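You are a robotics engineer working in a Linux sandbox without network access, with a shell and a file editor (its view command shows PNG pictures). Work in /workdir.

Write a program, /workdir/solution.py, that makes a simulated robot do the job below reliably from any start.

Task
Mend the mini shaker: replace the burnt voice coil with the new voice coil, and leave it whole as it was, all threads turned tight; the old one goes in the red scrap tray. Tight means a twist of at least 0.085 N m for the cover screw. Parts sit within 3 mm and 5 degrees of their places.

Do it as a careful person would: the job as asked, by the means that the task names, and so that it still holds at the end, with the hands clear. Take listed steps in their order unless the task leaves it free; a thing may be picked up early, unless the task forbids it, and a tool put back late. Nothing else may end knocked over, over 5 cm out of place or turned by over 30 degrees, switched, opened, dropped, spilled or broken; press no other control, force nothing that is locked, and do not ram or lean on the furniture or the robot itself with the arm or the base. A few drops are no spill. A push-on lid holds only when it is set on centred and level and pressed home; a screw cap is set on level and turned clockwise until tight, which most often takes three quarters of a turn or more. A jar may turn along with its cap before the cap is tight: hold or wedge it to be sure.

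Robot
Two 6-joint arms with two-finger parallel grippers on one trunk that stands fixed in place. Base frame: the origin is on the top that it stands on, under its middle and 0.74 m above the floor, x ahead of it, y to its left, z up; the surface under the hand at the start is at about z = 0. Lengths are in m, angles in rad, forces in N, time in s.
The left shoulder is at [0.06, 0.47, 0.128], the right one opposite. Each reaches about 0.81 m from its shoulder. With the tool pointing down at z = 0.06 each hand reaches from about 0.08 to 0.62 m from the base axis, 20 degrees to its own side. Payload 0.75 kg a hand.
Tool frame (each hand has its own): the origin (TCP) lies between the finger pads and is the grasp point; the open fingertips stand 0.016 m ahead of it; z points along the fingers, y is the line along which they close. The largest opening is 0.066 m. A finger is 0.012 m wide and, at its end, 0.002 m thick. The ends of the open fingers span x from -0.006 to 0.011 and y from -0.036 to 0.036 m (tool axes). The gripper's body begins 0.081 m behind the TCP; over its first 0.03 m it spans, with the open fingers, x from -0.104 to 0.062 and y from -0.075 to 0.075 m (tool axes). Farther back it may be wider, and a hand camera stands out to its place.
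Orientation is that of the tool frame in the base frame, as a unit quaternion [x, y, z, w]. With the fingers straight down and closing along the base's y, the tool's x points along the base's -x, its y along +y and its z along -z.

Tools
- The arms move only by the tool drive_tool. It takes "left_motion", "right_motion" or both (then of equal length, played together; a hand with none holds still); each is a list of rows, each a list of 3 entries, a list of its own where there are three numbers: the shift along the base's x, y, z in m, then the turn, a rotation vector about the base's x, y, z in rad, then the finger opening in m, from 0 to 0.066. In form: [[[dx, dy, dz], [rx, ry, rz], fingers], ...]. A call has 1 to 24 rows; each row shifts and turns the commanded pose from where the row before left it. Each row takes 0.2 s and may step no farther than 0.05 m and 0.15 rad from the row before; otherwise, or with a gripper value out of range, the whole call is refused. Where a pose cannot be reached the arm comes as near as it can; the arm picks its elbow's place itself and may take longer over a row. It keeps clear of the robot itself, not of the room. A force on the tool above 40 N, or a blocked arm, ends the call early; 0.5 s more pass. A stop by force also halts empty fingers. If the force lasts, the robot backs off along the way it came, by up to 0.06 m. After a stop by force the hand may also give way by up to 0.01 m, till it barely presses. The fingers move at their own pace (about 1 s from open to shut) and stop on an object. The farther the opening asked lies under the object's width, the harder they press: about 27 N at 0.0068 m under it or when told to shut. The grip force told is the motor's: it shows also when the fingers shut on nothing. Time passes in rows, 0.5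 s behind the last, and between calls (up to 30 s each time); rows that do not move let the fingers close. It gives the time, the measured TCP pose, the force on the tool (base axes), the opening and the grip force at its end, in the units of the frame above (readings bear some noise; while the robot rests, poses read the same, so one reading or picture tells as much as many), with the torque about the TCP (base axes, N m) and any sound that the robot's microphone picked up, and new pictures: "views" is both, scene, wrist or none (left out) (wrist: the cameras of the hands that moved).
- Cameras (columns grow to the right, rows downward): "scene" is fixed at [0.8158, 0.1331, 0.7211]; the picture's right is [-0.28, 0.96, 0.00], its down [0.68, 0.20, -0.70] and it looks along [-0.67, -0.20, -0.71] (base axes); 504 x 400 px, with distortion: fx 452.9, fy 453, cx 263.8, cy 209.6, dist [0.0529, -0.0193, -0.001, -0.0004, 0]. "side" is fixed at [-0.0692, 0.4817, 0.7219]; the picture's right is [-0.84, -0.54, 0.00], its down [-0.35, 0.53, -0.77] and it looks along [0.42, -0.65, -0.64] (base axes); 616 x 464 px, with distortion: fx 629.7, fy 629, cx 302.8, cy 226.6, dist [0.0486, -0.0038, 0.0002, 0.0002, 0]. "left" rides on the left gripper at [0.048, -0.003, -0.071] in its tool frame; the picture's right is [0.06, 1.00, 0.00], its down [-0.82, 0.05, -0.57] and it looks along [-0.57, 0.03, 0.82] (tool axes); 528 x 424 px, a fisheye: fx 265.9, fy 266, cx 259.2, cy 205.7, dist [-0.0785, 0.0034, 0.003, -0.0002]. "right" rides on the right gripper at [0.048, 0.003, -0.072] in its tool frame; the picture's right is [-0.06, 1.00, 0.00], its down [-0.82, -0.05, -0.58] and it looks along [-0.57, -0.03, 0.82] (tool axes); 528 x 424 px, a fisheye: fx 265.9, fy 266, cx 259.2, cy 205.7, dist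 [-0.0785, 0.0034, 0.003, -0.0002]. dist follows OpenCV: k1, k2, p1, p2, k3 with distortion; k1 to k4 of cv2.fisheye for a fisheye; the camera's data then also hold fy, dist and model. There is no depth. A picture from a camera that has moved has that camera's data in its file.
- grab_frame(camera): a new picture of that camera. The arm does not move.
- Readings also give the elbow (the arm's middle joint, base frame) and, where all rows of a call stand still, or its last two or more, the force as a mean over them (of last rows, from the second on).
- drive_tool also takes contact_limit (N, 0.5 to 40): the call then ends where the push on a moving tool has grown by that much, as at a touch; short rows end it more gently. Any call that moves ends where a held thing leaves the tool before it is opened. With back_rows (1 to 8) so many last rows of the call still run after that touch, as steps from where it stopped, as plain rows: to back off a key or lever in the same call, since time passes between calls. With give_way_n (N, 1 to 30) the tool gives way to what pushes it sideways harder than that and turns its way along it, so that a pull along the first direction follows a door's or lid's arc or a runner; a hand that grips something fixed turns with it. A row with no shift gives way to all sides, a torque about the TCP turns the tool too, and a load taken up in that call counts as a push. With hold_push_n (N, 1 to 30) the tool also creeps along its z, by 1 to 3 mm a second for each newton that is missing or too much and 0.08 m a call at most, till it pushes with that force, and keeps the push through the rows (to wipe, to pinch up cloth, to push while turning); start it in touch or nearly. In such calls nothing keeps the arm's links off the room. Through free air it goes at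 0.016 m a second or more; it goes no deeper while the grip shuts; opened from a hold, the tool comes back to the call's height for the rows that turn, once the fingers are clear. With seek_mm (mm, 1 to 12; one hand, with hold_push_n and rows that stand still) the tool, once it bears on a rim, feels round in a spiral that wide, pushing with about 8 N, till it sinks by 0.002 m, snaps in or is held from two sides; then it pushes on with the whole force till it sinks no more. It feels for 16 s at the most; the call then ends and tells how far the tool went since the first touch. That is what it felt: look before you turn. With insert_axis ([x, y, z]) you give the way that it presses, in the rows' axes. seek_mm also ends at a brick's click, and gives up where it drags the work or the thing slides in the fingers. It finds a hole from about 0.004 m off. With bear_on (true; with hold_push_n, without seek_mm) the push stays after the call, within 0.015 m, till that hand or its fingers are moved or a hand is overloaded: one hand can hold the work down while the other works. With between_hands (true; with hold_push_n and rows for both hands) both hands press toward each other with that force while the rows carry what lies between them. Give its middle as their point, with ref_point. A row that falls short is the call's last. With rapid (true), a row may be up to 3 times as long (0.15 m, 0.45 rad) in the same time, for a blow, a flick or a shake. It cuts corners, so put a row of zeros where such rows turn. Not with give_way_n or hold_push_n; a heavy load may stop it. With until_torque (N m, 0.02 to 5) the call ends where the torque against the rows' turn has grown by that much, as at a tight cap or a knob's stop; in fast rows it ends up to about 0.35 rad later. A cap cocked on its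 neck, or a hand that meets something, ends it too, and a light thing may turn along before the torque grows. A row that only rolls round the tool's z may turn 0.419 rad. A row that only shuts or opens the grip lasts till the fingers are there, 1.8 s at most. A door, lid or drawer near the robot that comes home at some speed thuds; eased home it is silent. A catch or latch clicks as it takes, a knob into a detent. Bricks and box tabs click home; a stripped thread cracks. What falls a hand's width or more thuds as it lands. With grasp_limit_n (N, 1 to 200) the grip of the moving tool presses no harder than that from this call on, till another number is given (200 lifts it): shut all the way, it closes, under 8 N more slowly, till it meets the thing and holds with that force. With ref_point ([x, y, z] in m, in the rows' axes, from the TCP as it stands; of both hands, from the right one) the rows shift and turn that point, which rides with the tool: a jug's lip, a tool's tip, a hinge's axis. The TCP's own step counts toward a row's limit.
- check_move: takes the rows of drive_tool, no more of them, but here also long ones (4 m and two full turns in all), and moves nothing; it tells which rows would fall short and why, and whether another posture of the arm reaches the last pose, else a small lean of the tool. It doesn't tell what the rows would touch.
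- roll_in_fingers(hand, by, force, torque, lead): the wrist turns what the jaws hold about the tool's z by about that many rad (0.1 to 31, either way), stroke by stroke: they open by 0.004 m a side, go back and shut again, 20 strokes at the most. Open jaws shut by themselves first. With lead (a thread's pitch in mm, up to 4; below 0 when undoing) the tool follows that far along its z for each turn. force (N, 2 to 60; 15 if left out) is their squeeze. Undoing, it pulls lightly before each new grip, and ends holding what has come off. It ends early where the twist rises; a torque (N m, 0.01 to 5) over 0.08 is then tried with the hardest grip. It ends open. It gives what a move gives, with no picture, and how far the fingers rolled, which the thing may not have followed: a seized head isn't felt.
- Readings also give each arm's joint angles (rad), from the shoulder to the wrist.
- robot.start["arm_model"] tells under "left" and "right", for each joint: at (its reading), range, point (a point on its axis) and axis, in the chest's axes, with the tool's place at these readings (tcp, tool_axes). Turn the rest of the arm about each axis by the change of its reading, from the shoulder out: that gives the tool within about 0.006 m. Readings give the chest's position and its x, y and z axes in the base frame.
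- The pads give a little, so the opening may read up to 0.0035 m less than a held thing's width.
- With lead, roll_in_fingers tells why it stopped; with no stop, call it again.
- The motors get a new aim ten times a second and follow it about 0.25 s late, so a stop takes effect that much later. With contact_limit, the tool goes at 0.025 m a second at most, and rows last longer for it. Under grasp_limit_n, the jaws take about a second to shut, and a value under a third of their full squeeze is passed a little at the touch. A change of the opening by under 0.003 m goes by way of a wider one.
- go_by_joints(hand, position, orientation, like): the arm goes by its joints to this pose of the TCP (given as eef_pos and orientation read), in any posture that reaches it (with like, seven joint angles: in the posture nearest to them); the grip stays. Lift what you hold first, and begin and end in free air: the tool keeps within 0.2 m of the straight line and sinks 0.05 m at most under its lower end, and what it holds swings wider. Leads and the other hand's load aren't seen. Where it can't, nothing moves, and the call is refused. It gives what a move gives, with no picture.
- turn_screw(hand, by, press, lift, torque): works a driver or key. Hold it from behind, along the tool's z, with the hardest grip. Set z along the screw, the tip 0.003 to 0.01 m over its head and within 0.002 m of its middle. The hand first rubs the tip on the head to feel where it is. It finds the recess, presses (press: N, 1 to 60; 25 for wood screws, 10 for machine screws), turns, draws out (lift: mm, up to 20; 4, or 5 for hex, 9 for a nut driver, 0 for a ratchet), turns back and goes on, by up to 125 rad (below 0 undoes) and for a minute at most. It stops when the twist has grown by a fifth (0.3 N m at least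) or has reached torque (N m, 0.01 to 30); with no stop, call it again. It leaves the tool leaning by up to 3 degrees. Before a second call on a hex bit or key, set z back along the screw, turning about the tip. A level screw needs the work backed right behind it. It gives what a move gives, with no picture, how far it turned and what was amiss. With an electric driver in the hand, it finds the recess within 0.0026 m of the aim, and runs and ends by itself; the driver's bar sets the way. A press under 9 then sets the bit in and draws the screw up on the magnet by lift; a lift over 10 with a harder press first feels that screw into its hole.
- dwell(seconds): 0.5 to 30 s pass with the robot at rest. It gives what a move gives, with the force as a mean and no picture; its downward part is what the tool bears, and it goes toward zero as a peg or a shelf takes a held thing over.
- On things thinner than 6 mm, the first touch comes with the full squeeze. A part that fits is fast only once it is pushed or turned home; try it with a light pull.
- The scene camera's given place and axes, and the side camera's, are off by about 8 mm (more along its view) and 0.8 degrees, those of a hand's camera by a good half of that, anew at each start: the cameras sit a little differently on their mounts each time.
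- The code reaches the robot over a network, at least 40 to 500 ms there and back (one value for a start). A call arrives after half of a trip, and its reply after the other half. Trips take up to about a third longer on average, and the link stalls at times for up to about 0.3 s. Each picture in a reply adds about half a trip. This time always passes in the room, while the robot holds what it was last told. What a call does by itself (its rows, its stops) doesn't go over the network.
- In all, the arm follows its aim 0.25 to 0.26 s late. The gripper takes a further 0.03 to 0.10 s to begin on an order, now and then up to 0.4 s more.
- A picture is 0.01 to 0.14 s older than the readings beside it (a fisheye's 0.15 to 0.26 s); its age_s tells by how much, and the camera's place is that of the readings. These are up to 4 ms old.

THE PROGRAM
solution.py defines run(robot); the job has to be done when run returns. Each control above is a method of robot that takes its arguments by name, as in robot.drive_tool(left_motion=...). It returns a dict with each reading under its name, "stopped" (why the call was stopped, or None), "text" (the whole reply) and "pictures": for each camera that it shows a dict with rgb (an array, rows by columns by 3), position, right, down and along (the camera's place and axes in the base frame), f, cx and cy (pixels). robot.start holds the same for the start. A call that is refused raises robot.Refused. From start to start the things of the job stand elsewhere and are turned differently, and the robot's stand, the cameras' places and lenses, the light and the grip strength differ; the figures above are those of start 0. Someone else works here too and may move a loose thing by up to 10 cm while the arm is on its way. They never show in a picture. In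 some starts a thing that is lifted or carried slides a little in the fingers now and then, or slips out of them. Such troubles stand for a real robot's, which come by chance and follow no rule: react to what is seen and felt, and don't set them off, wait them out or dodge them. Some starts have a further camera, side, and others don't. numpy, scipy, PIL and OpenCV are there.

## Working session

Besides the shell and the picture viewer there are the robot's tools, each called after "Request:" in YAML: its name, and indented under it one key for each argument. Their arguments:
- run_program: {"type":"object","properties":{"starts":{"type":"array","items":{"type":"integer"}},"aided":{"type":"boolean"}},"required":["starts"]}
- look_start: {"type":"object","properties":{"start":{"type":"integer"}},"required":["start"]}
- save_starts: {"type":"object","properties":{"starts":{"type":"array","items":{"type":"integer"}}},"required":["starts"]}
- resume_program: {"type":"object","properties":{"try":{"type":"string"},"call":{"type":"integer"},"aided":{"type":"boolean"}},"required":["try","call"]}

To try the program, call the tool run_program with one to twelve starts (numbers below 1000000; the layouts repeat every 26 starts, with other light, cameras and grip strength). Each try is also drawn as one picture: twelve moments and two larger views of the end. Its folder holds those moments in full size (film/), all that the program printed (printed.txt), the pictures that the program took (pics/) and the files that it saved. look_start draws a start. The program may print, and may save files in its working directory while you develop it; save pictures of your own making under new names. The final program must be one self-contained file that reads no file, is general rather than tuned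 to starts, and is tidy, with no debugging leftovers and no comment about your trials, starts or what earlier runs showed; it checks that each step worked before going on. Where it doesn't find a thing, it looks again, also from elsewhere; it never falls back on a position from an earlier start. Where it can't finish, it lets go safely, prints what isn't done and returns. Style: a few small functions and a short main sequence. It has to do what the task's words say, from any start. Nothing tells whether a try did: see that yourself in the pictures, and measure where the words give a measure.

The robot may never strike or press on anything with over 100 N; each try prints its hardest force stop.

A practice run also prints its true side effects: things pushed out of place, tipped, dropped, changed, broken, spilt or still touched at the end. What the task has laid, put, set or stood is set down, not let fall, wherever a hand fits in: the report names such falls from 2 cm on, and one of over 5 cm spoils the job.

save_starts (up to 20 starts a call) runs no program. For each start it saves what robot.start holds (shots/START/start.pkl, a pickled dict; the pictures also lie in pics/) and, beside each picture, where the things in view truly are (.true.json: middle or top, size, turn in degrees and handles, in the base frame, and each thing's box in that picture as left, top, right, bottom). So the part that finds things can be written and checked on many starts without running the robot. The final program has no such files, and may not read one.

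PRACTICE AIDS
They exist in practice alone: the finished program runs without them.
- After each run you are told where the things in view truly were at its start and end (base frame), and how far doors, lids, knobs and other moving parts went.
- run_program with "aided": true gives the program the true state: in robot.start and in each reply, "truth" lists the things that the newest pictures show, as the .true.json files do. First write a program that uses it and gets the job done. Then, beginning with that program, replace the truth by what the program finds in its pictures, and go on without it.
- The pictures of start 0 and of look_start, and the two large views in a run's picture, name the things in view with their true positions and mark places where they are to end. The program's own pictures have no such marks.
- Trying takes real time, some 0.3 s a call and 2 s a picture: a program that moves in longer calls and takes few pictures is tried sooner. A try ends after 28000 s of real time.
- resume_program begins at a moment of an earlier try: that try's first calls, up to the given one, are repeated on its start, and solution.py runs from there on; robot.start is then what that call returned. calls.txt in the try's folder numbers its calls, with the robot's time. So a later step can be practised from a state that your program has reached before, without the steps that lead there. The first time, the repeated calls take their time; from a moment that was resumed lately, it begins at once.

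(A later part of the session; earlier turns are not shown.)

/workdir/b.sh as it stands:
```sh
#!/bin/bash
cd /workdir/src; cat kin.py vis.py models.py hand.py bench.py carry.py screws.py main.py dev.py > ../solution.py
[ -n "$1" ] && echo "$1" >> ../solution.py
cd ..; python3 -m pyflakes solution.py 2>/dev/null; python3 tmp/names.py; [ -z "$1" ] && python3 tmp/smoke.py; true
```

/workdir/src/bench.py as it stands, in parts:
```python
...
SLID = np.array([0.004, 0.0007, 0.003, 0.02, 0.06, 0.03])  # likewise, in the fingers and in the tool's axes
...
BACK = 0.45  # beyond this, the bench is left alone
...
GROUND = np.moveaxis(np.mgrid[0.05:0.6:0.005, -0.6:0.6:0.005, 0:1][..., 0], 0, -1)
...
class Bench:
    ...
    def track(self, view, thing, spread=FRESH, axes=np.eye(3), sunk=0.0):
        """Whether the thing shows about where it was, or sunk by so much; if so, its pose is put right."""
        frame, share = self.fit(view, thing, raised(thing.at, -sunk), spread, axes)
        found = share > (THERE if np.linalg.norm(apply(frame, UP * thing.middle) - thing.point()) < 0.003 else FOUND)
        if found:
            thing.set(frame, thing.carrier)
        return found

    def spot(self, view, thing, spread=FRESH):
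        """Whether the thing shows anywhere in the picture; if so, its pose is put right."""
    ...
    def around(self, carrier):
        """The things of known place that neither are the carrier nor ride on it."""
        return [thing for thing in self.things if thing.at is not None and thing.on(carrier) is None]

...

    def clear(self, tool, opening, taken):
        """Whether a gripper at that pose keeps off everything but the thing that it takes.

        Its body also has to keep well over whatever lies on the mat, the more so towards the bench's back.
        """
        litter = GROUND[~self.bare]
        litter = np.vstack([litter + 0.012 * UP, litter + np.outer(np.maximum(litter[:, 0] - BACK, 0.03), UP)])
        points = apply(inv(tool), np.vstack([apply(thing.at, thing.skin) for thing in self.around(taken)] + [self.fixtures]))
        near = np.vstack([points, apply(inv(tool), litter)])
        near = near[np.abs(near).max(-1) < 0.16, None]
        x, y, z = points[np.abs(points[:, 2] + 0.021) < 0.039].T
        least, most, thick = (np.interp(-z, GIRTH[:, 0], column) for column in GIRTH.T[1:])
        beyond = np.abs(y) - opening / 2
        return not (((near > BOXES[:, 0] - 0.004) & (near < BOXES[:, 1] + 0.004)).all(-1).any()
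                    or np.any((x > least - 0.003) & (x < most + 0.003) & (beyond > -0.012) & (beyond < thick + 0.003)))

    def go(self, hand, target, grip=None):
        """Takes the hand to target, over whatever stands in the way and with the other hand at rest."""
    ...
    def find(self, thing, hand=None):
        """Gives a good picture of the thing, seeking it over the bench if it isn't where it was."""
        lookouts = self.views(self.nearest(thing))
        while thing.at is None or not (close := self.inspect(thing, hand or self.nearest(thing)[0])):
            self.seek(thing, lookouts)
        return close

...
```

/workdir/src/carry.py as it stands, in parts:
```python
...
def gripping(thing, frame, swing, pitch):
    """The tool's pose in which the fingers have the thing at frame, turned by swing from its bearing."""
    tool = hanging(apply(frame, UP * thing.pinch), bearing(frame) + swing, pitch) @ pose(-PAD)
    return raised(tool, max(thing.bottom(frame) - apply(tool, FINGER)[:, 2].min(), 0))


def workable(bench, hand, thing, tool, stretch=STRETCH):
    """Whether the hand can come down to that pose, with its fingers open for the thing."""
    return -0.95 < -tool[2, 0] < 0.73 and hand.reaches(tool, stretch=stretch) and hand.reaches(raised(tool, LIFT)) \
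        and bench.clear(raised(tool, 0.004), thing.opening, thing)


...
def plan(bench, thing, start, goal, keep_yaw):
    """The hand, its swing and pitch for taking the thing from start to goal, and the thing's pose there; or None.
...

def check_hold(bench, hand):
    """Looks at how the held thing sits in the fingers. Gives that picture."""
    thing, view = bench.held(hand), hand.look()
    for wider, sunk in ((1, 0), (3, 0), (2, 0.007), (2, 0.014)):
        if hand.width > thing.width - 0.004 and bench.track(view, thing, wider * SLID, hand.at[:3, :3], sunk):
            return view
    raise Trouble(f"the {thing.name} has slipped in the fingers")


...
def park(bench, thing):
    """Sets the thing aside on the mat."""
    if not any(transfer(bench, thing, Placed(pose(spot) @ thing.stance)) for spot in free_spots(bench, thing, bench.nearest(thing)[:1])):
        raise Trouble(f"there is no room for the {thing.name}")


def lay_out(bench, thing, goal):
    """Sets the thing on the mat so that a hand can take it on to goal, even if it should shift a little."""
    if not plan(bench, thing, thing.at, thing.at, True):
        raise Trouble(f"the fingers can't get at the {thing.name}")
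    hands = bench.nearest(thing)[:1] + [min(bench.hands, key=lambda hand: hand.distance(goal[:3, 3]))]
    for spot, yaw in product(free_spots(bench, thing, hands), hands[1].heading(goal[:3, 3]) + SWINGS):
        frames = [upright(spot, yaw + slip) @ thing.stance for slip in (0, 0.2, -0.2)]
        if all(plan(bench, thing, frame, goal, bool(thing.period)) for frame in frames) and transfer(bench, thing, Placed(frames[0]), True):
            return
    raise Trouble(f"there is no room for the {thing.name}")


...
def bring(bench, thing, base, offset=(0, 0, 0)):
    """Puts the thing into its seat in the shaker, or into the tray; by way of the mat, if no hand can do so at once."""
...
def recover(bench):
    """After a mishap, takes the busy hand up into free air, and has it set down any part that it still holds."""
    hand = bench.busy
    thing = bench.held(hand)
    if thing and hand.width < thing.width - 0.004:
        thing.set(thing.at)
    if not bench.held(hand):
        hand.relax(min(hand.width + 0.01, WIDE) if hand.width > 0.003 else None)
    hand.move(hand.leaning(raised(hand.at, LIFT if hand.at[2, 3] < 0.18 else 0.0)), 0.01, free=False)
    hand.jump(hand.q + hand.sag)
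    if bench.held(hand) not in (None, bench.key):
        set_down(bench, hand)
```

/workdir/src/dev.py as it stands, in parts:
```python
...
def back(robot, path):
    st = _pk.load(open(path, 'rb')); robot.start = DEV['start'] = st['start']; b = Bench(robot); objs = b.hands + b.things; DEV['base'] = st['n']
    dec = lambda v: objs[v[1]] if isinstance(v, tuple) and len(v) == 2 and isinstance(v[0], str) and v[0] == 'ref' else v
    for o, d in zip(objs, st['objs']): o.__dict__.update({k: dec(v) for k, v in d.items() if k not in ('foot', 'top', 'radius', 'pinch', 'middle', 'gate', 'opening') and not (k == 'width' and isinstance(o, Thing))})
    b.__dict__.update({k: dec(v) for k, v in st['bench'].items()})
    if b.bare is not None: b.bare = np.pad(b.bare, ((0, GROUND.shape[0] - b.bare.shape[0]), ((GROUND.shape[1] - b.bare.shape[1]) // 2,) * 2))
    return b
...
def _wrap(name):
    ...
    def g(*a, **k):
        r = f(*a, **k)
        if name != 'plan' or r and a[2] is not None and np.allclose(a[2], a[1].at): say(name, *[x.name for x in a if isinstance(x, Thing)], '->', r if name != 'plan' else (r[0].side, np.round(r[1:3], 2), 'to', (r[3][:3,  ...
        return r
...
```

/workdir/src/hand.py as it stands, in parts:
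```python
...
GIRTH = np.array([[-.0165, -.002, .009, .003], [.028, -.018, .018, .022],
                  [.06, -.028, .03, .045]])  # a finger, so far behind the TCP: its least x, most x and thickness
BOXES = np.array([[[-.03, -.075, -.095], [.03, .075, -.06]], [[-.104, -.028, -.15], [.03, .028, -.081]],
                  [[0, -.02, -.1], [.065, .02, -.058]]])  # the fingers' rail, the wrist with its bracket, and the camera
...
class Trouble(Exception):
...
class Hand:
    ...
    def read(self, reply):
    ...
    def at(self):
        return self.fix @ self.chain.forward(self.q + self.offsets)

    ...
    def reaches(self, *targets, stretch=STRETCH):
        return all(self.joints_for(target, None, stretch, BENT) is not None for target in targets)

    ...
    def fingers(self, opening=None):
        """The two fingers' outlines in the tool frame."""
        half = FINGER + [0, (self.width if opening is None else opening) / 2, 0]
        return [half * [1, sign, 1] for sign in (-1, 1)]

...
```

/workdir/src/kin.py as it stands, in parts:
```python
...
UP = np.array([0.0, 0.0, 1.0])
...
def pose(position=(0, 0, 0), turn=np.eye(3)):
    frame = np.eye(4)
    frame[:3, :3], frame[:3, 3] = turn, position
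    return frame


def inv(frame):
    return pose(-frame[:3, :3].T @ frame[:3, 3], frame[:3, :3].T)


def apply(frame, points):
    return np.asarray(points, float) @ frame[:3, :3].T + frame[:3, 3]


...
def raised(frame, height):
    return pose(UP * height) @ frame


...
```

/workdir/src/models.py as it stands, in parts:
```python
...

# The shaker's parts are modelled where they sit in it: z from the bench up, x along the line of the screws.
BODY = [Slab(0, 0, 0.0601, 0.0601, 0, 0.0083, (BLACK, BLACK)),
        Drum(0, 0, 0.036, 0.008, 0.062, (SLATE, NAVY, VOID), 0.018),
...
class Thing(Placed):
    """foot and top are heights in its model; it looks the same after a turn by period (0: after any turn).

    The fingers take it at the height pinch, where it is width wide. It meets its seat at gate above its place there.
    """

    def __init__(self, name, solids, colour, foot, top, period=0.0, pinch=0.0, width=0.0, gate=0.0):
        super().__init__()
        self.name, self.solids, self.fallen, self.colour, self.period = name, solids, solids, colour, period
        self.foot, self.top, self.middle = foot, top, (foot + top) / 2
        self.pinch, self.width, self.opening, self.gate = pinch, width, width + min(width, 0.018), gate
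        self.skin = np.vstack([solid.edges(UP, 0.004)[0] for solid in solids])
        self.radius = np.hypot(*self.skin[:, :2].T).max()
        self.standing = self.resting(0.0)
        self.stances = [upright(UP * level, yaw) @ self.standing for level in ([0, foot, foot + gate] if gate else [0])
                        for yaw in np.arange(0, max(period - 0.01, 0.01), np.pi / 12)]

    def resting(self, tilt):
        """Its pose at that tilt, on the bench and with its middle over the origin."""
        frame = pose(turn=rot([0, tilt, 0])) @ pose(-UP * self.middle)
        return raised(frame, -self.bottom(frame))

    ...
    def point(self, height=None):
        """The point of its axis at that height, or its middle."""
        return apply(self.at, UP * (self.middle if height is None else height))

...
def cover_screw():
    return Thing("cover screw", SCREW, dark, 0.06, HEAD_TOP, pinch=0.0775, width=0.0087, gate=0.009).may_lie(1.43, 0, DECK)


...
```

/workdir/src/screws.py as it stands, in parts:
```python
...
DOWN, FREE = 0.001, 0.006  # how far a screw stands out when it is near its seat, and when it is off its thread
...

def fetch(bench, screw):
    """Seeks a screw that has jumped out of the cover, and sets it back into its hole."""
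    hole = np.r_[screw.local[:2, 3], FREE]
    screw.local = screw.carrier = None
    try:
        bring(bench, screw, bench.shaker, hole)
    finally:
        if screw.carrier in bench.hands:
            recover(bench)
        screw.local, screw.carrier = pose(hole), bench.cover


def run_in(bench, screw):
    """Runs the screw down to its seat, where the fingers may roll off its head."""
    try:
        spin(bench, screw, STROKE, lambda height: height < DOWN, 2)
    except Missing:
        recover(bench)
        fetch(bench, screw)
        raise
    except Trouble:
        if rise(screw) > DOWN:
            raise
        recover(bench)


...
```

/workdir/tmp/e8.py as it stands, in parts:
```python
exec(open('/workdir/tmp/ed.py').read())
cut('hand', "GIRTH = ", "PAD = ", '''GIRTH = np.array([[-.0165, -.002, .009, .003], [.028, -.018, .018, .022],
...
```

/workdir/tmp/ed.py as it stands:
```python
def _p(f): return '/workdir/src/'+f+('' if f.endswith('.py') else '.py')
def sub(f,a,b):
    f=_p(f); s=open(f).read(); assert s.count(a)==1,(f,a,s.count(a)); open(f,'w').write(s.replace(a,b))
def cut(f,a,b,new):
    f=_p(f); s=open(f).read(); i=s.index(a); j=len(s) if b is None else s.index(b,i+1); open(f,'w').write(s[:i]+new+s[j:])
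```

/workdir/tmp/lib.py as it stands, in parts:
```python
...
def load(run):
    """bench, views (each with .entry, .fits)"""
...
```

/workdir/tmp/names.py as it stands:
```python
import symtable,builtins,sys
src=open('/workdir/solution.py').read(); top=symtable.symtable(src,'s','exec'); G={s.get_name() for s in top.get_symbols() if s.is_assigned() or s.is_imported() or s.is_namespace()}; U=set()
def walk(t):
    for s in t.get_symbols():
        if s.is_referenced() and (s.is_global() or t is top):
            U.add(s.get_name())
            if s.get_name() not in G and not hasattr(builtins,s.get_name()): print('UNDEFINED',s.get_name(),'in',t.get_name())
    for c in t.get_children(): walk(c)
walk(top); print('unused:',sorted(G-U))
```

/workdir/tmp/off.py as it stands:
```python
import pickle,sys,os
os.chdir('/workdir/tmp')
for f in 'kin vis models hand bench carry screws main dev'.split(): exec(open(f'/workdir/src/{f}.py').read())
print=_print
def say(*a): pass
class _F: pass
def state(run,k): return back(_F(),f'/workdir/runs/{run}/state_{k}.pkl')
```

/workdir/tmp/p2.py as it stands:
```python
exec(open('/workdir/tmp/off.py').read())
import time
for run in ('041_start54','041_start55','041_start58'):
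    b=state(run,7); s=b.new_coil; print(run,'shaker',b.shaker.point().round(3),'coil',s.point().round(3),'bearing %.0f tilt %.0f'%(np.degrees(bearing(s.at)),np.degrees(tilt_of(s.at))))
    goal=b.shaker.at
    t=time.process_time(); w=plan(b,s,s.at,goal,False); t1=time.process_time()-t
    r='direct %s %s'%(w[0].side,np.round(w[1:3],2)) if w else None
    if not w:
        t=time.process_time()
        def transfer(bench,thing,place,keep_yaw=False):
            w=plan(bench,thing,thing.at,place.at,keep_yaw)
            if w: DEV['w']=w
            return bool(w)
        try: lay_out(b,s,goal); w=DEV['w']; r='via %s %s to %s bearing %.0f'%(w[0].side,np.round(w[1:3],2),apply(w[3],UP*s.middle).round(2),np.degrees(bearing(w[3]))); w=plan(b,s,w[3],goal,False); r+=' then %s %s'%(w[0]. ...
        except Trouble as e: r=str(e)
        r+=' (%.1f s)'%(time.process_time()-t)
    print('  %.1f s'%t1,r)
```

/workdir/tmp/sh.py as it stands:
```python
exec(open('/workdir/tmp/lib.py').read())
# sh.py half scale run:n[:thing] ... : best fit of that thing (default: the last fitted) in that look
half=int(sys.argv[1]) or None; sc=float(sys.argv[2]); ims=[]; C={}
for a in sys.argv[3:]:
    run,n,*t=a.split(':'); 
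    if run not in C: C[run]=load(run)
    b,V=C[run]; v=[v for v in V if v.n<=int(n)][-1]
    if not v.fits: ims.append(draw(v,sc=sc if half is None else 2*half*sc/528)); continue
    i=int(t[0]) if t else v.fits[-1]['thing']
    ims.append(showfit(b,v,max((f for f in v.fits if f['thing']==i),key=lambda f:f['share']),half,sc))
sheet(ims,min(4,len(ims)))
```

```bash
cd /workdir; cut -c1-150 runs/047_start74/say.txt | grep -v "^.*fit cover screw 0\.[0-4]" | head -70
```

```text
[0 0] STEP 10 run_in
[4 802]   fit shaker 0.97 at [218.3  -5.   38.2] yaw 132 tilt 0.2 moved [-0.4  1.   0.7  0.   0.3 -0.1]
[9 808]   fit shaker 0.84 at [218.2  -6.3  38.1] yaw 132 tilt 0.5 moved [-0.1 -1.3 -0.1 -0.4  0.2 -0. ]
[12 813] recover -> None
[16 824]   fit cover screw 1.00 at [ 288.1 -148.     4.1] yaw 31 tilt 82.0 moved [-0.3  0.   0.  -0.   0.   1.1]
[16 824]   fit cover screw 0.96 at [ 287.8 -148.     4.1] yaw 25 tilt 81.7 moved [-0.5 -0.5 -0.   0.  -0.3 10.2]
[16 824]   fit cover screw 0.54 at [ 290.2 -146.4    4.1] yaw -134 tilt 82.2 moved [-1.9 -1.2  0.   0.2 -0.2  1.1]
[16 824]   fit cover screw 0.60 at [ 290.1 -146.7    4.1] yaw -152 tilt 82.0 moved [-2.2 -0.8  0.  -0.  -0.  -2.1]
[16 824]   fit cover screw 1.00 at [ 288.1 -148.2    4.1] yaw 36 tilt 82.2 moved [-0.6  0.3  0.  -0.1  0.2 -8.9]
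[16 824]   fit cover screw 0.57 at [ 289.9 -147.1    4.1] yaw -158 tilt 82.2 moved [-2.4 -0.5  0.   0.1 -0.2  6.6]
[16 824]   fit cover screw 1.00 at [ 288.1 -148.     4.1] yaw 32 tilt 82.1 moved [ 0.  -0.   0.  -0.   0.1  0.4]
[19 831]   fit cover screw 0.99 at [ 287.1 -147.4    4.1] yaw 31 tilt 82.2 moved [-1.   0.7  0.  -0.1  0.1 -0.6]
[19 831] sits cover screw -> False
[19 831] plan cover screw -> ('right', array([0., 0.]), 'to', array([ 227., -183.,   -5.]), 'yaw -149')
[19 831] plan cover screw -> ('right', array([3.14, 0.  ]), 'to', array([ 341., -116.,   -6.]), 'yaw -119')
[21 839]   fit cover screw 0.97 at [ 287.  -147.2    4.1] yaw 31 tilt 82.3 moved [-0.1  0.2  0.  -0.1  0.1 -0.1]
[25 844]   fit cover screw 0.91 at [ 286.9 -147.2    4.1] yaw 30 tilt 82.5 moved [-0.1 -0.   0.  -0.1  0.2 -0.5]
[32 855] lowered from [0.5 0.8 4.1] miss [ 0.4  0.3 -0.4] F 9
[37 861]   fit cover screw 0.90 at [ 285.8 -148.3   52.9] yaw 30 tilt 82.2 moved [-0.7 -0.3  1.5  0.4 -0.6 -0.3]
[37 861] pick cover screw -> None
[41 867]   fit cover screw 0.90 at [375.3 -56.1  56. ] yaw 61 tilt 81.3 moved [-0.1 -0.2  0.3  0.6 -0.3 -0. ]
[43 870]   fit cover screw 0.89 at [375.9 -55.2  10.6] yaw 61 tilt 82.1 moved [-0.  -0.1  0.2 -0.4  0.2 -0.1]
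[48 877] lowered from [0.4 0.7 3. ] miss [0.9 0.5 2. ] F 6
[50 878]   fit cover screw 0.84 at [375.9 -54.5   6.4] yaw 61 tilt 82.0 moved [-0.  -0.1  0.2 -0.2  0.1  0. ]
[50 878] sink cover screw -> None
[53 881]   fit cover screw 0.96 at [376.5 -53.7   4.1] yaw 61 tilt 82.1 moved [ 0.6  0.9 -2.3 -0.2  0.1  0.2]
[53 881] sits cover screw -> True
[53 881] lay_out cover screw -> None
[55 884]   fit cover screw 0.99 at [376.6 -53.6   4.1] yaw 61 tilt 82.1 moved [ 0.1  0.1 -0.   0.  -0.  -0.2]
[55 884] sits cover screw -> False
[55 884] plan cover screw -> ('left', array([0. , 0.7]), 'to', array([190.,  26.,   6.]), 'yaw -119')
[59 894]   fit shaker 0.95 at [218.3  -5.7  38.2] yaw 132 tilt 0.1 moved [ 0.2  0.6  0.1  0.3 -0.3 -0.1]
[61 897]   fit cover screw 0.97 at [375.1 -54.    4.1] yaw 60 tilt 81.8 moved [-1.5 -0.4 -0.   0.3 -0.2 -0.7]
[65 905] PRINT Trouble: the cover screw has been moved.
[65 905]    in run_in > fetch > bring > transfer > pick
[68 910] recover -> None
[71 917]   fit shaker 0.96 at [218.7  -5.7  38. ] yaw 132 tilt 0.2 moved [ 0.3 -0.  -0.3 -0.   0.1  0.1]
[76 925]   fit shaker 0.96 at [218.2  -6.2  38.2] yaw 132 tilt 0.5 moved [-0.5 -0.6  0.3 -0.2  0.2 -0.1]
[79 930] recover -> None
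[85 946]   fit cover screw 0.97 at [452.7 -91.5   4.1] yaw -38 tilt 81.7 moved [-0.8 -0.7 -0.  -0.2 -0.1  7.5]
[85 946]   fit cover screw 0.59 at [454.1 -92.7   4.1] yaw 137 tilt 82.1 moved [-2.2  0.9  0.  -0.1 -0.1  2.4]
[85 946]   fit cover screw 0.99 at [452.7 -91.6   4.1] yaw -35 tilt 81.7 moved [-0.  -0.1  0.  -0.   0.   2.2]
[88 954]   fit cover screw 0.94 at [453.5 -90.4   4. ] yaw -36 tilt 81.4 moved [ 0.8  1.1 -0.  -0.2 -0.2 -0.8]
[88 954] sits cover screw -> False
[88 954] plan cover screw -> ('right', array([3.14, 0.1 ]), 'to', array([397., -49.,  -6.]), 'yaw 144')
[88 954] plan cover screw -> ('right', array([3.14, 0.1 ]), 'to', array([ 341., -116.,   -6.]), 'yaw -119')
[90 959]   fit cover screw 0.97 at [453.7 -90.3   4. ] yaw -37 tilt 81.2 moved [ 0.2  0.1 -0.  -0.1 -0.2 -0.5]
[94 967]   fit cover screw 0.93 at [453.  -90.2   4. ] yaw -37 tilt 81.5 moved [-0.7  0.2  0.   0.2  0.2 -0.3]
[101 978] lowered from [1.3 0.1 3.4] miss [-0.1 -1.2 -0.5] F 7
[106 984]   fit cover screw 0.88 at [453.3 -91.8  50.5] yaw -38 tilt 81.1 moved [-0.7  0.8  1.3 -0.2 -0.5 -1.4]
[106 984] pick cover screw -> None
[110 992]   fit cover screw 0.90 at [373.9 -55.1  55.2] yaw 61 tilt 81.3 moved [ 0.  -0.   0.1  0.5 -0.2 -0.4]
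[112 995]   fit cover screw 0.90 at [374.5 -55.3  10.9] yaw 61 tilt 82.0 moved [-0.  -0.1  0.3 -0.1  0.1 -0.2]
[118 1003] lowered from [0.7 1.2 5.1] miss [1.5 1.6 1.7] F 7
[120 1004]   fit cover screw 0.90 at [377.5 -52.2   8.7] yaw 61 tilt 81.9 moved [-0.  -0.1  0.1 -0.   0.  -0. ]
[120 1004] sink cover screw -> None
[123 1008]   fit cover screw 0.93 at [375.7 -50.7   4.1] yaw 65 tilt 82.0 moved [-1.8  1.6 -4.6 -0.1  0.   3.8]
[123 1008] sits cover screw -> True
[123 1008] lay_out cover screw -> None
[127 1013]   fit cover screw 0.99 at [375.9 -50.2   4.1] yaw 65 tilt 82.0 moved [ 0.2  0.4  0.  -0.   0.   0.3]
[127 1013] sits cover screw -> False
[127 1013] plan cover screw -> ('left', array([0. , 0.7]), 'to', array([190.,  26.,   6.]), 'yaw -119')
[130 1022]   fit shaker 0.96 at [218.3  -5.6  37.8] yaw 132 tilt 0.2 moved [ 0.2  0.6 -0.4  0.3 -0.2 -0. ]
[132 1025]   fit cover screw 1.00 at [374.5 -50.7   4.1] yaw 64 tilt 81.8 moved [-1.4 -0.5 -0.   0.2 -0.1 -0.6]
[135 1032]   fit cover screw 0.84 at [374.9 -49.4   4. ] yaw 64 tilt 81.2 moved [ 0.4  1.3 -0.   0.6 -0.3  0.2]
[141 1041] lowered from [ 0.8 -1.   4.2] miss [ 0.9 -1.  -1.5] F 7
[146 1047]   fit cover screw 1.00 at [375.9 -51.3  54.9] yaw 64 tilt 81.4 moved [-0.5 -0.9 -0.8 -0.2  0.  -0.2]
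[146 1047] pick cover screw -> None
[164 1085] lowered from [-0.6 -0.3 21.8] miss [ 1.  -0.7 10.1] F 7
[166 1089] set_down -> None
```

```bash
cd /workdir && cut -c1-150 runs/047_start74/say.txt | grep -E "^\[(6[1-8]|14[6-9]|1[5-7][0-9]) " | head -24; grep -A1 PRINT runs/047_start74/say.txt | cut -c1-130 | grep -v "^--"; python tmp/sh.py 0 0.8 047_start74:61 047_start74:65 047_start74:135 047_start74:146 047_start74:152 047_start74:37
```

```text
[61 897]   fit cover screw 0.97 at [375.1 -54.    4.1] yaw 60 tilt 81.8 moved [-1.5 -0.4 -0.   0.3 -0.2 -0.7]
[65 905]   fit cover screw 0.00 at [375.1 -54.    4.1] yaw 60 tilt 81.8 moved [0. 0. 0. 0. 0. 0.]
[65 905] PRINT Trouble: the cover screw has been moved.
[65 905]    in run_in > fetch > bring > transfer > pick
[68 910] recover -> None
[146 1047]   fit cover screw 1.00 at [375.9 -51.3  54.9] yaw 64 tilt 81.4 moved [-0.5 -0.9 -0.8 -0.2  0.  -0.2]
[146 1047] pick cover screw -> None
[151 1058]   fit cover screw 0.00 at [188.6  27.9 122.8] yaw -119 tilt 0.6 moved [-0. -0. -0. -0.  0.  0.]
[151 1058]   fit cover screw 0.00 at [188.6  27.9 122.8] yaw -119 tilt 0.6 moved [-0. -0. -0. -0.  0.  0.]
[151 1058]   fit cover screw 0.00 at [188.6  27.9 115.8] yaw -119 tilt 0.6 moved [-0.  0.  0. -0.  0.  0.]
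[151 1058]   fit cover screw 0.00 at [188.6  27.9 108.8] yaw -119 tilt 0.6 moved [-0.  0.  0. -0.  0.  0.]
[164 1085] lowered from [-0.6 -0.3 21.8] miss [ 1.  -0.7 10.1] F 7
[166 1089] set_down -> None
[166 1089] recover -> None
[166 1089] PRINT Trouble: the cover screw has slipped in the fingers.
[166 1089]    in run_in > fetch > bring > transfer > put > sink > hover > check_hold
[169 1093] recover -> None
[173 1102]   fit shaker 0.95 at [218.3  -5.8  38. ] yaw 132 tilt 0.2 moved [-0.  -0.1  0.3 -0.   0.   0. ]
[178 1108]   fit shaker 0.90 at [218.1  -6.3  38.2] yaw 132 tilt 0.5 moved [-0.2 -0.6  0.1 -0.3  0.2 -0. ]
[178 1108]   fit cover screw 0.24 at [189.   26.7  73.2] yaw 132 tilt 0.5 moved [-0.   0.1  1.8 -0.  -0.   0. ]
[178 1108]   fit cover screw 0.22 at [189.   26.7  73.5] yaw 132 tilt 0.5 moved [-0.   0.   0.1 -0.  -0.   0. ]
[178 1108]   fit cover screw 0.22 at [189.1  26.7  73.8] yaw 132 tilt 0.5 moved [ 0.   0.  -1.6  0.   0.  -0. ]
[65 905] PRINT Trouble: the cover screw has been moved.
[65 905]    in run_in > fetch > bring > transfer > pick
[166 1089] PRINT Trouble: the cover screw has slipped in the fingers.
[166 1089]    in run_in > fetch > bring > transfer > put > sink > hover > check_hold
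[189 1136] PRINT Trouble: the fingers can't get at the cover screw.
[189 1136]    in run_in > fetch > bring > lay_out
[252 1264] PRINT Trouble: the cover screw has slipped in the fingers.
[252 1264]    in run_in > fetch > bring > transfer > put > sink > hover > check_hold
[314 1390] PRINT Trouble: the cover screw has slipped in the fingers.
[314 1390]    in run_in > fetch > bring > transfer > put > sink > hover > check_hold
[379 1519] PRINT Trouble: the cover screw has slipped in the fingers.
[379 1519]    in run_in > fetch > bring > transfer > put > sink > hover > check_hold
[441 1644] PRINT Trouble: the cover screw has slipped in the fingers.
[441 1644]    in run_in > fetch > bring > transfer > put > sink > hover > check_hold
[464 1691] PRINT Trouble: the fingers can't get at the cover screw.
[464 1691]    in run_in > fetch > bring > lay_out
[468 1702] PRINT Not done: running the first screw in, running the second screw in, tightening the first screw, tightening the sec
[468 1702] END cpu 51Traceback (most recent call last):
  File "/workdir/tmp/sh.py", line 7, in <module>
    b,V=C[run]; v=[v for v in V if v.n<=int(n)][-1]
                  ~~~~~~~~~~~~~~~~~~~~~~~~~~~~~^^^^
IndexError: list index out of range
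```

View /workdir/tmp/m.png

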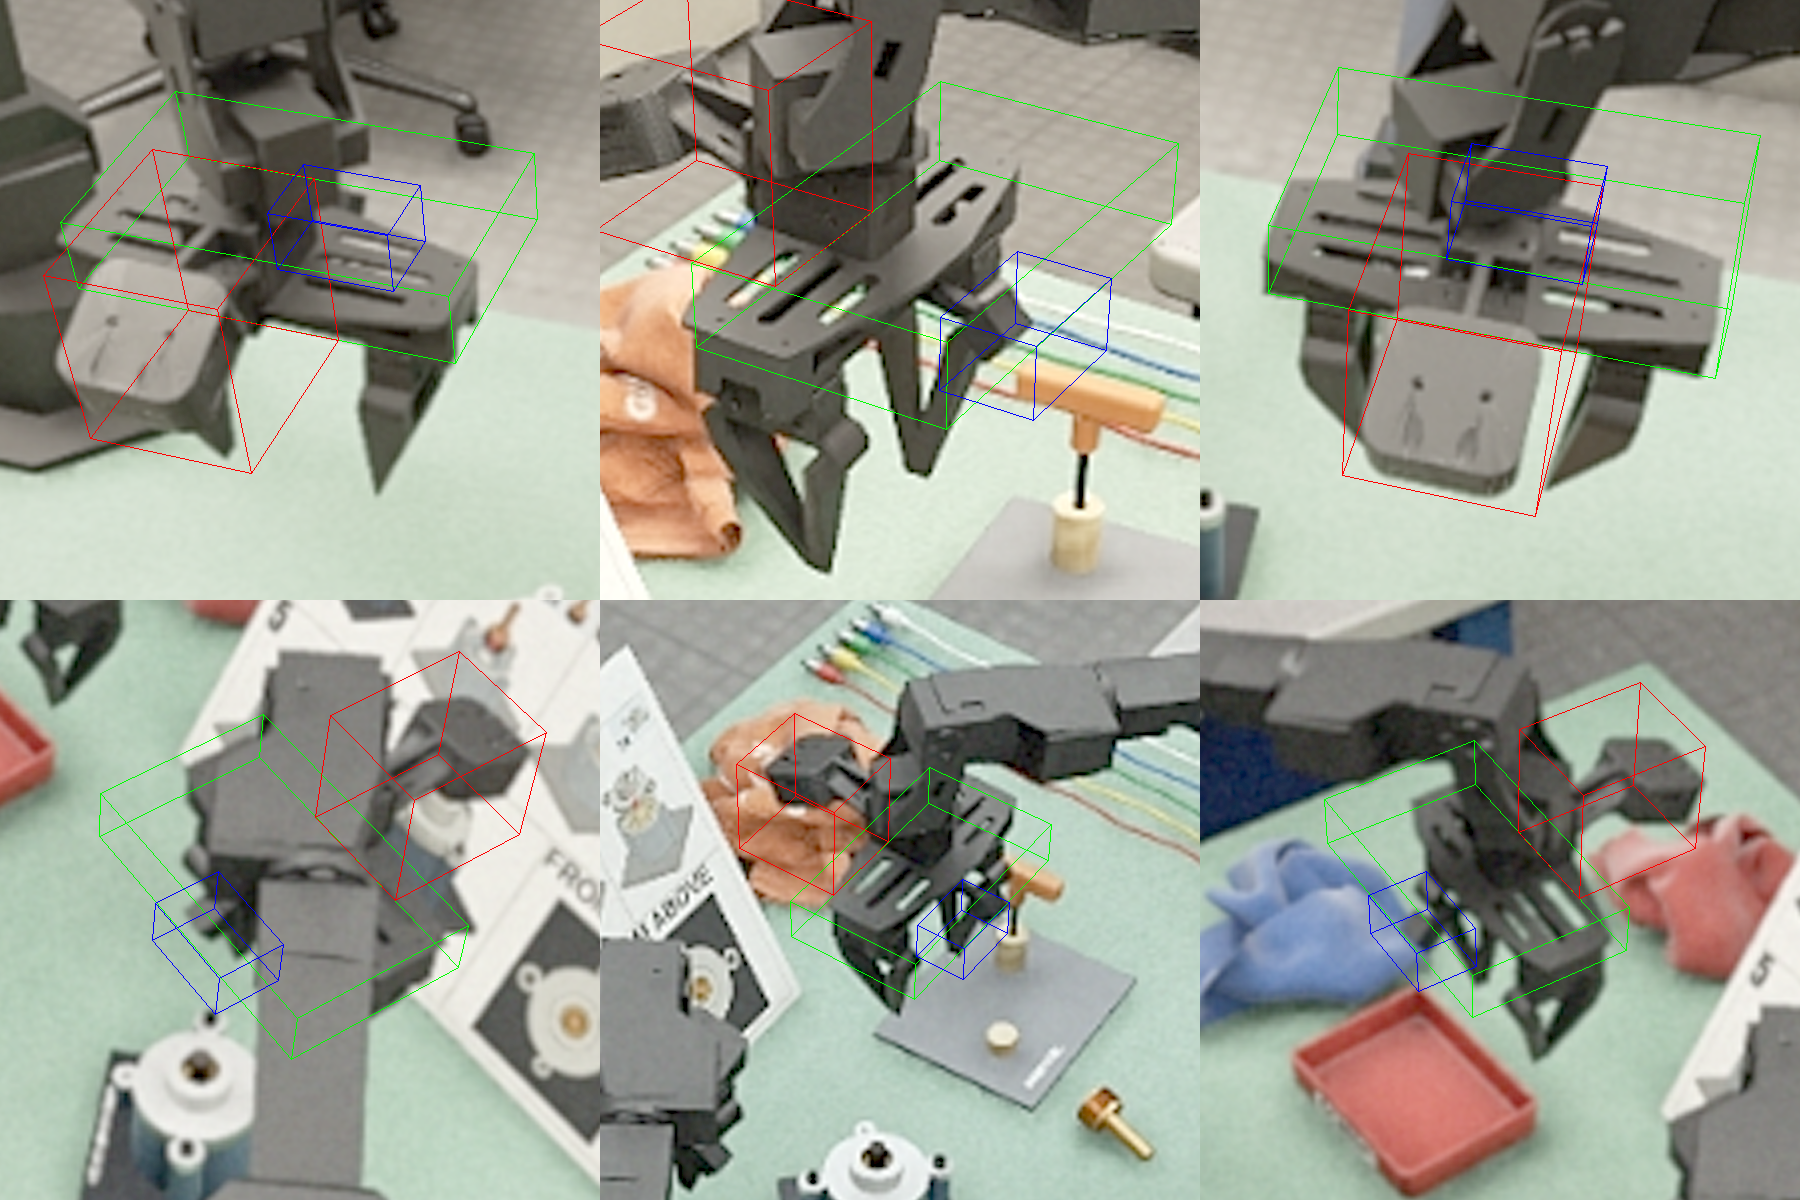

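```bash
cd /workdir && python tmp/sh.py 100 2 047_start74:556 047_start74:626 047_start74:637 047_start74:642 && grep -n "def outline" -A32 src/vis.py && grep -n "def fit_pose" -A40 src/vis.py
```

```text
197:def outline(view, solids, frame, others):
198-    """The model's edges that should show: their points, pixels, normals in the picture and change of tone."""
199-    parts = [solid.edges(inv(frame)[:3, 3], 0.002 if len(solids) > 2 else 0.001) for solid in solids]
200-    points, along = (np.vstack(column) for column in zip(*parts))
201-    seen = apply(frame, points)
202-    pixels = view.pixels(seen)
203-    normals = unit(view.pixels(apply(frame, points + 1e-4 * along)) - pixels)[:, ::-1] * [1, -1]
204-    scene = [(solids, frame)] + list(others)
205-    depth = trace(scene, unit(seen))[0]
206-    keep = (depth > np.linalg.norm(seen, axis=1) - 0.0008) & view.shows(pixels + 3 * normals) & view.shows(pixels - 3 * normals)
207-    index = np.flatnonzero(keep)
208-    probes = pixels[index] + np.array([-2.2, -0.3, 0.3, 2.2])[:, None, None] * normals[index]
209-    tones = trace(scene, view.rays(probes.reshape(-1, 2)))[1].reshape(4, -1, 3)
210-    near, across, far = np.linalg.norm(np.diff(tones, axis=0) @ CONTRAST.T, axis=2)
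211-    good = (near + far < 0.25 * across) & (across > 0.2)
212-    return points[index[good]], pixels[index[good]], normals[index[good]], (tones[2] - tones[1])[good]
213-
214-
215-def find_edges(view, pixels, normals, change, reach):
216-    """How far along its normal each edge truly lies, and its strength as a share of the expected one."""
217-    steps = np.arange(-reach - 2, reach + 2.01, 0.5)
218-    where = pixels[:, None] + steps[None, :, None] * normals[:, None]
219-    change = change @ CONTRAST.T
220-    profile = np.einsum("nsc,nc->ns", view.sample(where) @ CONTRAST.T, change / (change ** 2).sum(1, keepdims=True))
221-    slope = ndimage.gaussian_filter1d(profile, 1.4, axis=1, order=1, mode="nearest") * 7
222-    slope[~view.shows(where)] = 0
223-    peak = 4 + (np.minimum(slope, 0.9 + 0.1 * slope) * np.exp(-0.35 * (steps / reach) ** 2))[:, 4:-4].argmax(1)
224-    rows = np.arange(len(peak))
225-    for _ in range(2):
226-        peak = np.clip(peak + slope[rows[:, None], peak[:, None] + [-1, 0, 1]].argmax(1) - 1, 1, len(steps) - 2)
227-    before, at, after = (slope[rows, peak + k] for k in (-1, 0, 1))
228-    shift = np.clip(0.5 * (before - after) / np.minimum(before - 2 * at + after, -1e-9), -1, 1)
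229-    return steps[peak] + 0.5 * shift, at
232:def fit_pose(view, solids, frame, spread, centre, riders, others):
233-    """Fits a model, whose pose in the camera's axes is about frame, to the picture's edges.
234-
235-    spread tells how far the pose may be off, along and about the axes of centre, a frame within the model.
236-    The riders move with it and the others stand still; both may hide parts of it. Gives the pose and the share of the expected edges that were found there.
237-    """
238-    step = np.zeros(6)
239-    placed = lambda step: frame @ centre @ pose(step[:3], rot(step[3:])) @ inv(centre)
240-    prior = np.diag(1 / np.square(spread))
241-    widest = np.clip(2 * max(spread[:3]) * view.focal[0] / np.linalg.norm((frame @ centre)[:3, 3]), 4, 16)
242-    for reach in np.r_[np.geomspace(widest, 2, 3 + int(widest > 8)), 2]:
243-        scene = others + [(shape, placed(step) @ local) for shape, local in riders]
244-        points, pixels, normals, change = outline(view, solids, placed(step), scene)
245-        if len(points) < 12:
246-            return frame, 0.0
247-        offset, strength = find_edges(view, pixels, normals, change, reach)
248-        misfit = lambda step: ((view.pixels(apply(placed(step), points)) - pixels) * normals).sum(1) - offset
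249-        slopes = np.array([(misfit(step + 1e-6 * axis) + offset) / 1e-6 for axis in np.eye(6)]).T
250-        slopes = np.c_[slopes, -change.mean(1)]
251-        begin, bloom = step.copy(), 0.0
252-        for width in np.array([3, 2, 1.4, 1, 1]) * max(0.4, reach / 6):
253-            residual = slopes @ np.r_[step - begin, bloom] - offset
254-            weight = (strength > 0.25) / (1 + (residual / width) ** 2) / (2 * width) ** 2
255-            normal = slopes.T @ (slopes * weight[:, None]) + np.diag(np.r_[np.diag(prior), 1 / 0.3 ** 2])
256-            pull = slopes.T @ (weight * residual) + np.r_[prior @ step, (bloom - 0.3) / 0.3 ** 2]
257-            update = np.linalg.solve(normal, pull)
258-            step, bloom = step - update[:6], bloom - update[6]
259-    return placed(step), np.mean((strength > 0.25) & (np.abs(residual) < 0.8))
```

View /workdir/tmp/m.png

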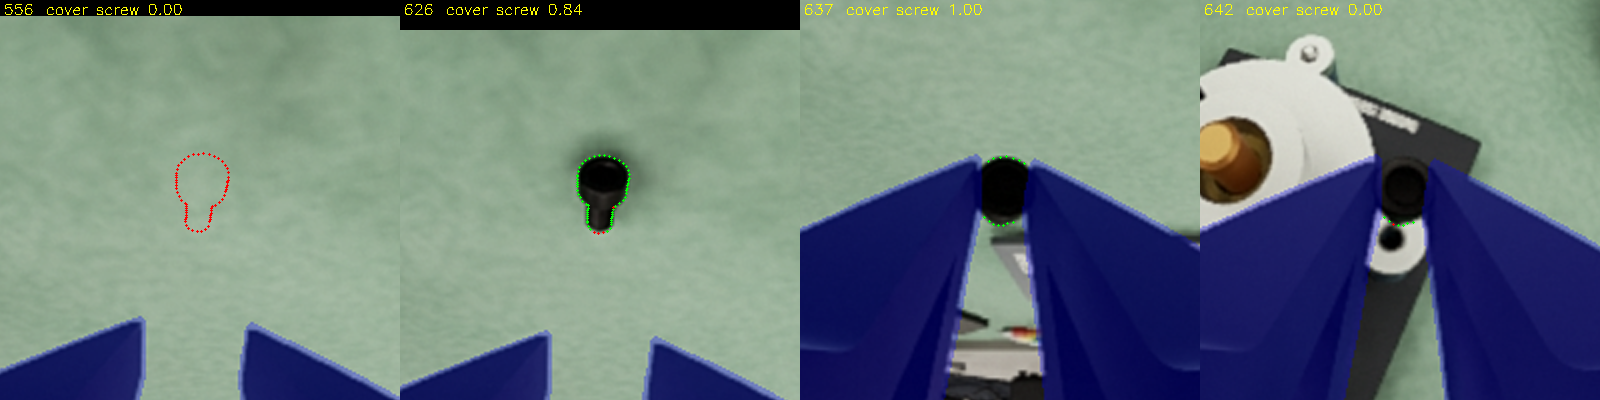

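```bash
cd /workdir && cut -c1-150 runs/047_start74/say.txt | grep -E "^\[(18[0-9]) " | tail -4; cat > tmp/p6.py <<'EOF'
exec(open('/workdir/tmp/off.py').read())
b=state('045_start74',10); L=pickle.load(open('/workdir/runs/047_start74/log.pkl','rb'))
f=[e for e in L if e['name']=='fit' and e['n']<=491+189 and e['thing']==8][-1]
s=b.screws[0]; s.local=f['after']; s.carrier=None
print(apply(inv(b.shaker.at),np.array([s.point(s.pinch),s.point(s.foot)]))*1e3)
def why(self, tool, opening, taken):
    for t in self.around(taken):
        P=apply(t.at,t.skin); x,y,z=apply(inv(tool),P).T
        least, most, thick = (np.interp(-z, GIRTH[:, 0], column) for column in GIRTH.T[1:]); beyond = np.abs(y) - opening / 2
        hit=(np.abs(z+.021)<.039)&(x > least - 0.003) & (x < most + 0.003) & (beyond > -0.012) & (beyond < thick + 0.003)
        if hit.any(): print('      ',t.name,hit.sum(),(apply(inv(b.shaker.at),P[hit])*1e3).mean(0).round(),'beyond',(beyond[hit]*1e3).min().round(1),(beyond[hit]*1e3).max().round(1))
for sw in (0,np.pi):
  for p in (.7,.3,0,-.4):
    t=gripping(s,s.at,sw,p); print(sw,p,[h.reaches(t) for h in b.hands]); why(b,raised(t,.004),s.opening,s)
EOF
python tmp/p6.py;  python tmp/sh.py 100 3 047_start74:680
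```

```text
[189 1136]   fit shaker 0.85 at [218.7  -5.8  38.3] yaw 132 tilt 0.2 moved [ 0.6  0.5  0.1  0.4 -0.2  0.1]
[189 1136] sits cover screw -> False
[189 1136] PRINT Trouble: the fingers can't get at the cover screw.
[189 1136]    in run_in > fetch > bring > lay_out
[[-23.21  12.33  80.66]
 [-36.35   1.07  78.03]]
0 0.7 [True, True]
       cover 13 [-10.   8.  91.] beyond -2.2 7.9
       flexure ring 1 [-9.  4. 82.] beyond 6.8 6.8
       new coil 9 [ -1.   3. 103.] beyond 9.9 17.5
0 0.3 [True, True]
       cover 10 [-13.   5.  91.] beyond -2.2 10.1
       flexure ring 1 [-9.  4. 82.] beyond 6.8 6.8
       new coil 8 [ -2.   3. 103.] beyond 9.9 15.2
0 0 [True, True]
       cover 10 [-13.   5.  91.] beyond -2.2 10.1
       flexure ring 2 [-8.  6. 82.] beyond 5.7 6.8
       new coil 6 [ -4.   3. 103.] beyond 9.9 14.0
0 -0.4 [True, True]
       cover 9 [-15.   2.  91.] beyond -1.9 11.1
       flexure ring 1 [-7.  7. 82.] beyond 5.7 5.7
       new coil 3 [ -6.  -0. 103.] beyond 10.5 14.0
3.141592653589793 0.7 [True, False]
       cover 8 [-15.   2.  91.] beyond -1.9 11.1
       new coil 1 [ -6.  -0. 103.] beyond 12.0 12.0
3.141592653589793 0.3 [True, True]
       cover 9 [-15.   2.  91.] beyond -1.9 11.1
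       flexure ring 1 [-7.  7. 82.] beyond 5.7 5.7
       new coil 4 [ -5.   1. 103.] beyond 9.9 14.0
3.141592653589793 0 [True, True]
       cover 10 [-13.   5.  91.] beyond -2.2 10.1
       flexure ring 2 [-8.  6. 82.] beyond 5.7 6.8
       new coil 8 [ -2.   3. 103.] beyond 9.9 15.2
3.141592653589793 -0.4 [True, True]
       cover 12 [-12.   6.  91.] beyond -2.2 10.1
       flexure ring 2 [-8.  6. 82.] beyond 5.7 6.8
       new coil 9 [ -1.   3. 103.] beyond 9.9 17.5
```

View /workdir/tmp/m.png

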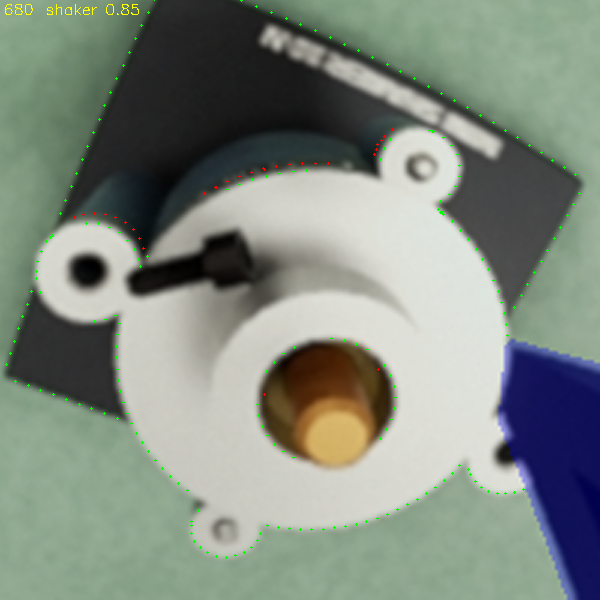

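```bash
cd /workdir && cat > tmp/e9.py <<'EOF'
exec(open('/workdir/tmp/ed.py').read())
sub('carry', '''        if hand.width > thing.width - 0.004 and bench.track(view, thing, wider * SLID, hand.at[:3, :3], sunk):
            return view
''', '''        if holds(hand, thing) and (bench.track(view, thing, wider * SLID, hand.at[:3, :3], sunk) or thing in bench.screws):
            return view
''')
sub('carry', '''def check_hold(bench, hand):
    """Looks at how the held thing sits in the fingers. Gives that picture."""
''', '''def holds(hand, thing):
    return hand.width > max(thing.width - 0.004, 0.002)


def check_hold(bench, hand):
    """Looks at how the held thing sits in the fingers, which may all but hide a screw. Gives that picture."""
''')
sub('carry', "    if thing and hand.width < thing.width - 0.004:", "    if thing and not holds(hand, thing):")
sub('models', "        self.pinch, self.width, self.opening, self.gate = pinch, width, width + min(width, 0.018), gate\n",
 "        self.gate = gate\n        self.take_at(pinch, width)\n")
sub('models', "    def resting(self, tilt):", '''    def take_at(self, pinch, width):
        self.pinch, self.width, self.opening = pinch, width, width + np.clip(width, 0.008, 0.018)

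    def resting(self, tilt):''')
sub('models', '''HEAD_TOP, pinch=0.0775, width=0.0087, gate=0.009)''', '''HEAD_TOP, 0.0, *HEAD, gate=0.009)''')
sub('models', '''
# The shaker's parts are modelled''', '''HEAD, SHANK = (0.0775, 0.0087), (0.0645, 0.0045)  # where a screw can be taken, and how wide it is there

# The shaker's parts are modelled''')
cut('screws', "def fetch(", "def run_in(", '''def fetch(bench, screw):
    """Seeks a screw that has jumped out of the cover, and sets it back into its hole."""
    hole = np.r_[screw.local[:2, 3], FREE]
    screw.local = screw.carrier = None
    try:
        bench.spot(bench.find(bench.shaker), screw)
        bench.find(screw)
        if not within_reach(bench, screw):
            screw.take_at(*SHANK)
            park(bench, screw)
            screw.take_at(*HEAD)
        bring(bench, screw, bench.shaker, hole)
    finally:
        if screw.carrier in bench.hands:
            recover(bench)
        screw.take_at(*HEAD)
        screw.local, screw.carrier = pose(hole), bench.cover


''')
sub('carry', '''    if not plan(bench, thing, thing.at, thing.at, True):
        raise Trouble(f"the fingers can't get at the {thing.name}")
''', '''    if not within_reach(bench, thing):
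        raise Trouble(f"the fingers can't get at the {thing.name}")
''')
sub('carry', '''def holds(hand''', '''def within_reach(bench, thing):
    return plan(bench, thing, thing.at, thing.at, True) is not None


def holds(hand''')
sub('dev', "if name != 'plan' or r and a[2] is not None and np.allclose(a[2], a[1].at)", "if name != 'plan' or r and a[2] is not None and np.allclose(a[2], a[1].at) and not np.allclose(a[2], a[3])")
EOF
python tmp/e9.py; cat >> tmp/p6.py <<'EOF'
s.take_at(*SHANK); print('shank', within_reach(b,s))
for sw in (0,np.pi):
  for p in (.3,0):
    t=gripping(s,s.at,sw,p); print(sw,p,[h.reaches(t) for h in b.hands]); why(b,raised(t,.004),s.opening,s)
EOF
python tmp/p6.py | tail -12; ./b.sh "last(11); run = resume('045_start74', 10)" >/dev/null
```

```text
       cover 3 [-18.   0.  91.] beyond 3.7 9.8
       new coil 3 [ -6.  -0. 103.] beyond 13.0 16.4
       cover screw 7 [-42.   2.  86.] beyond -6.1 2.5
0 0 [True, True]
       cover 2 [-18.  -2.  91.] beyond 6.5 9.8
       cover screw 12 [-41.   3.  84.] beyond -6.1 2.5
3.141592653589793 0.3 [True, True]
       cover 1 [-18.   0.  91.] beyond 6.5 6.5
       cover screw 11 [-41.   2.  84.] beyond -6.1 2.5
3.141592653589793 0 [True, True]
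       cover 3 [-18.   0.  91.] beyond 3.7 9.8
       cover screw 17 [-41.   2.  83.] beyond -6.1 2.5
```

```bash
cd /workdir && cat > tmp/e10.py <<'EOF'
exec(open('/workdir/tmp/ed.py').read())
sub('models', '''    def take_at(self, pinch, width):
        self.pinch, self.width, self.opening = pinch, width, width + np.clip(width, 0.008, 0.018)
''', '''    def take_at(self, pinch, width, room=0.003):
        """The fingers take it at the height pinch, where it is so wide, if they have that much room around them."""
        self.pinch, self.width, self.room, self.opening = pinch, width, room, width + np.clip(width, 0.007, 0.018)
''')
sub('models', '''    The fingers take it at the height pinch, where it is width wide. It meets its seat at gate above its place there.
''', '''    It meets its seat at gate above its place there.
''')
sub('models', "(0.0645, 0.0045)  # where a screw can be taken, and how wide it is there", "(0.0645, 0.0045, -0.001)  # the two ways to take a screw")
cut('bench', "    def clear(", "    def go(", '''    def clear(self, tool, taken):
        """Whether a gripper at that pose keeps off everything but the thing that it is open for.

        Its body also has to keep well over whatever lies on the mat, the more so towards the bench's back.
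        """
        litter = GROUND[~self.bare]
        litter = np.vstack([litter + 0.012 * UP, litter + np.outer(np.maximum(litter[:, 0] - BACK, 0.03), UP)])
        points = [apply(thing.at, thing.skin) for thing in self.around(taken) if thing not in self.screws]
        points = apply(inv(tool), np.vstack(points + [self.fixtures]))
        near = np.vstack([points, apply(inv(tool), litter)])
        near = near[np.abs(near).max(-1) < 0.16, None]
        x, y, z = points[np.abs(points[:, 2] + 0.021) < 0.039].T
        least, most, thick = (np.interp(-z, GIRTH[:, 0], column) for column in GIRTH.T[1:])
        beyond = np.abs(y) - taken.opening / 2
        return not (((near > BOXES[:, 0] - 0.004) & (near < BOXES[:, 1] + 0.004)).all(-1).any()
                    or np.any((np.max([least - x, x - most, beyond - thick], 0) < taken.room) & (beyond > -0.012)))

''')
sub('carry', "bench.clear(raised(tool, 0.004), thing.opening, thing)", "bench.clear(raised(tool, 0.004), thing)")
EOF
python tmp/e10.py; python tmp/p6.py | grep shank; python tmp/p2.py; ./b.sh "last(11); run = resume('045_start74', 10)" >/dev/null
```

```text
shank True
041_start54 shaker [ 0.31 -0.1   0.04] coil [ 0.22 -0.28  0.01] bearing -10 tilt 103
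  0.0 s direct right [0.  0.7]
041_start55 shaker [ 0.31 -0.11  0.04] coil [ 0.31 -0.18  0.01] bearing -84 tilt 94
  0.6 s via right [ 0.  -0.1] to [ 0.4  -0.27  0.01] bearing -79 then right [0.  0.7] (6.0 s)
041_start58 shaker [ 0.38 -0.18  0.04] coil [ 0.2  -0.32  0.01] bearing -4 tilt 102
  0.1 s direct right [0.  0.6]
```

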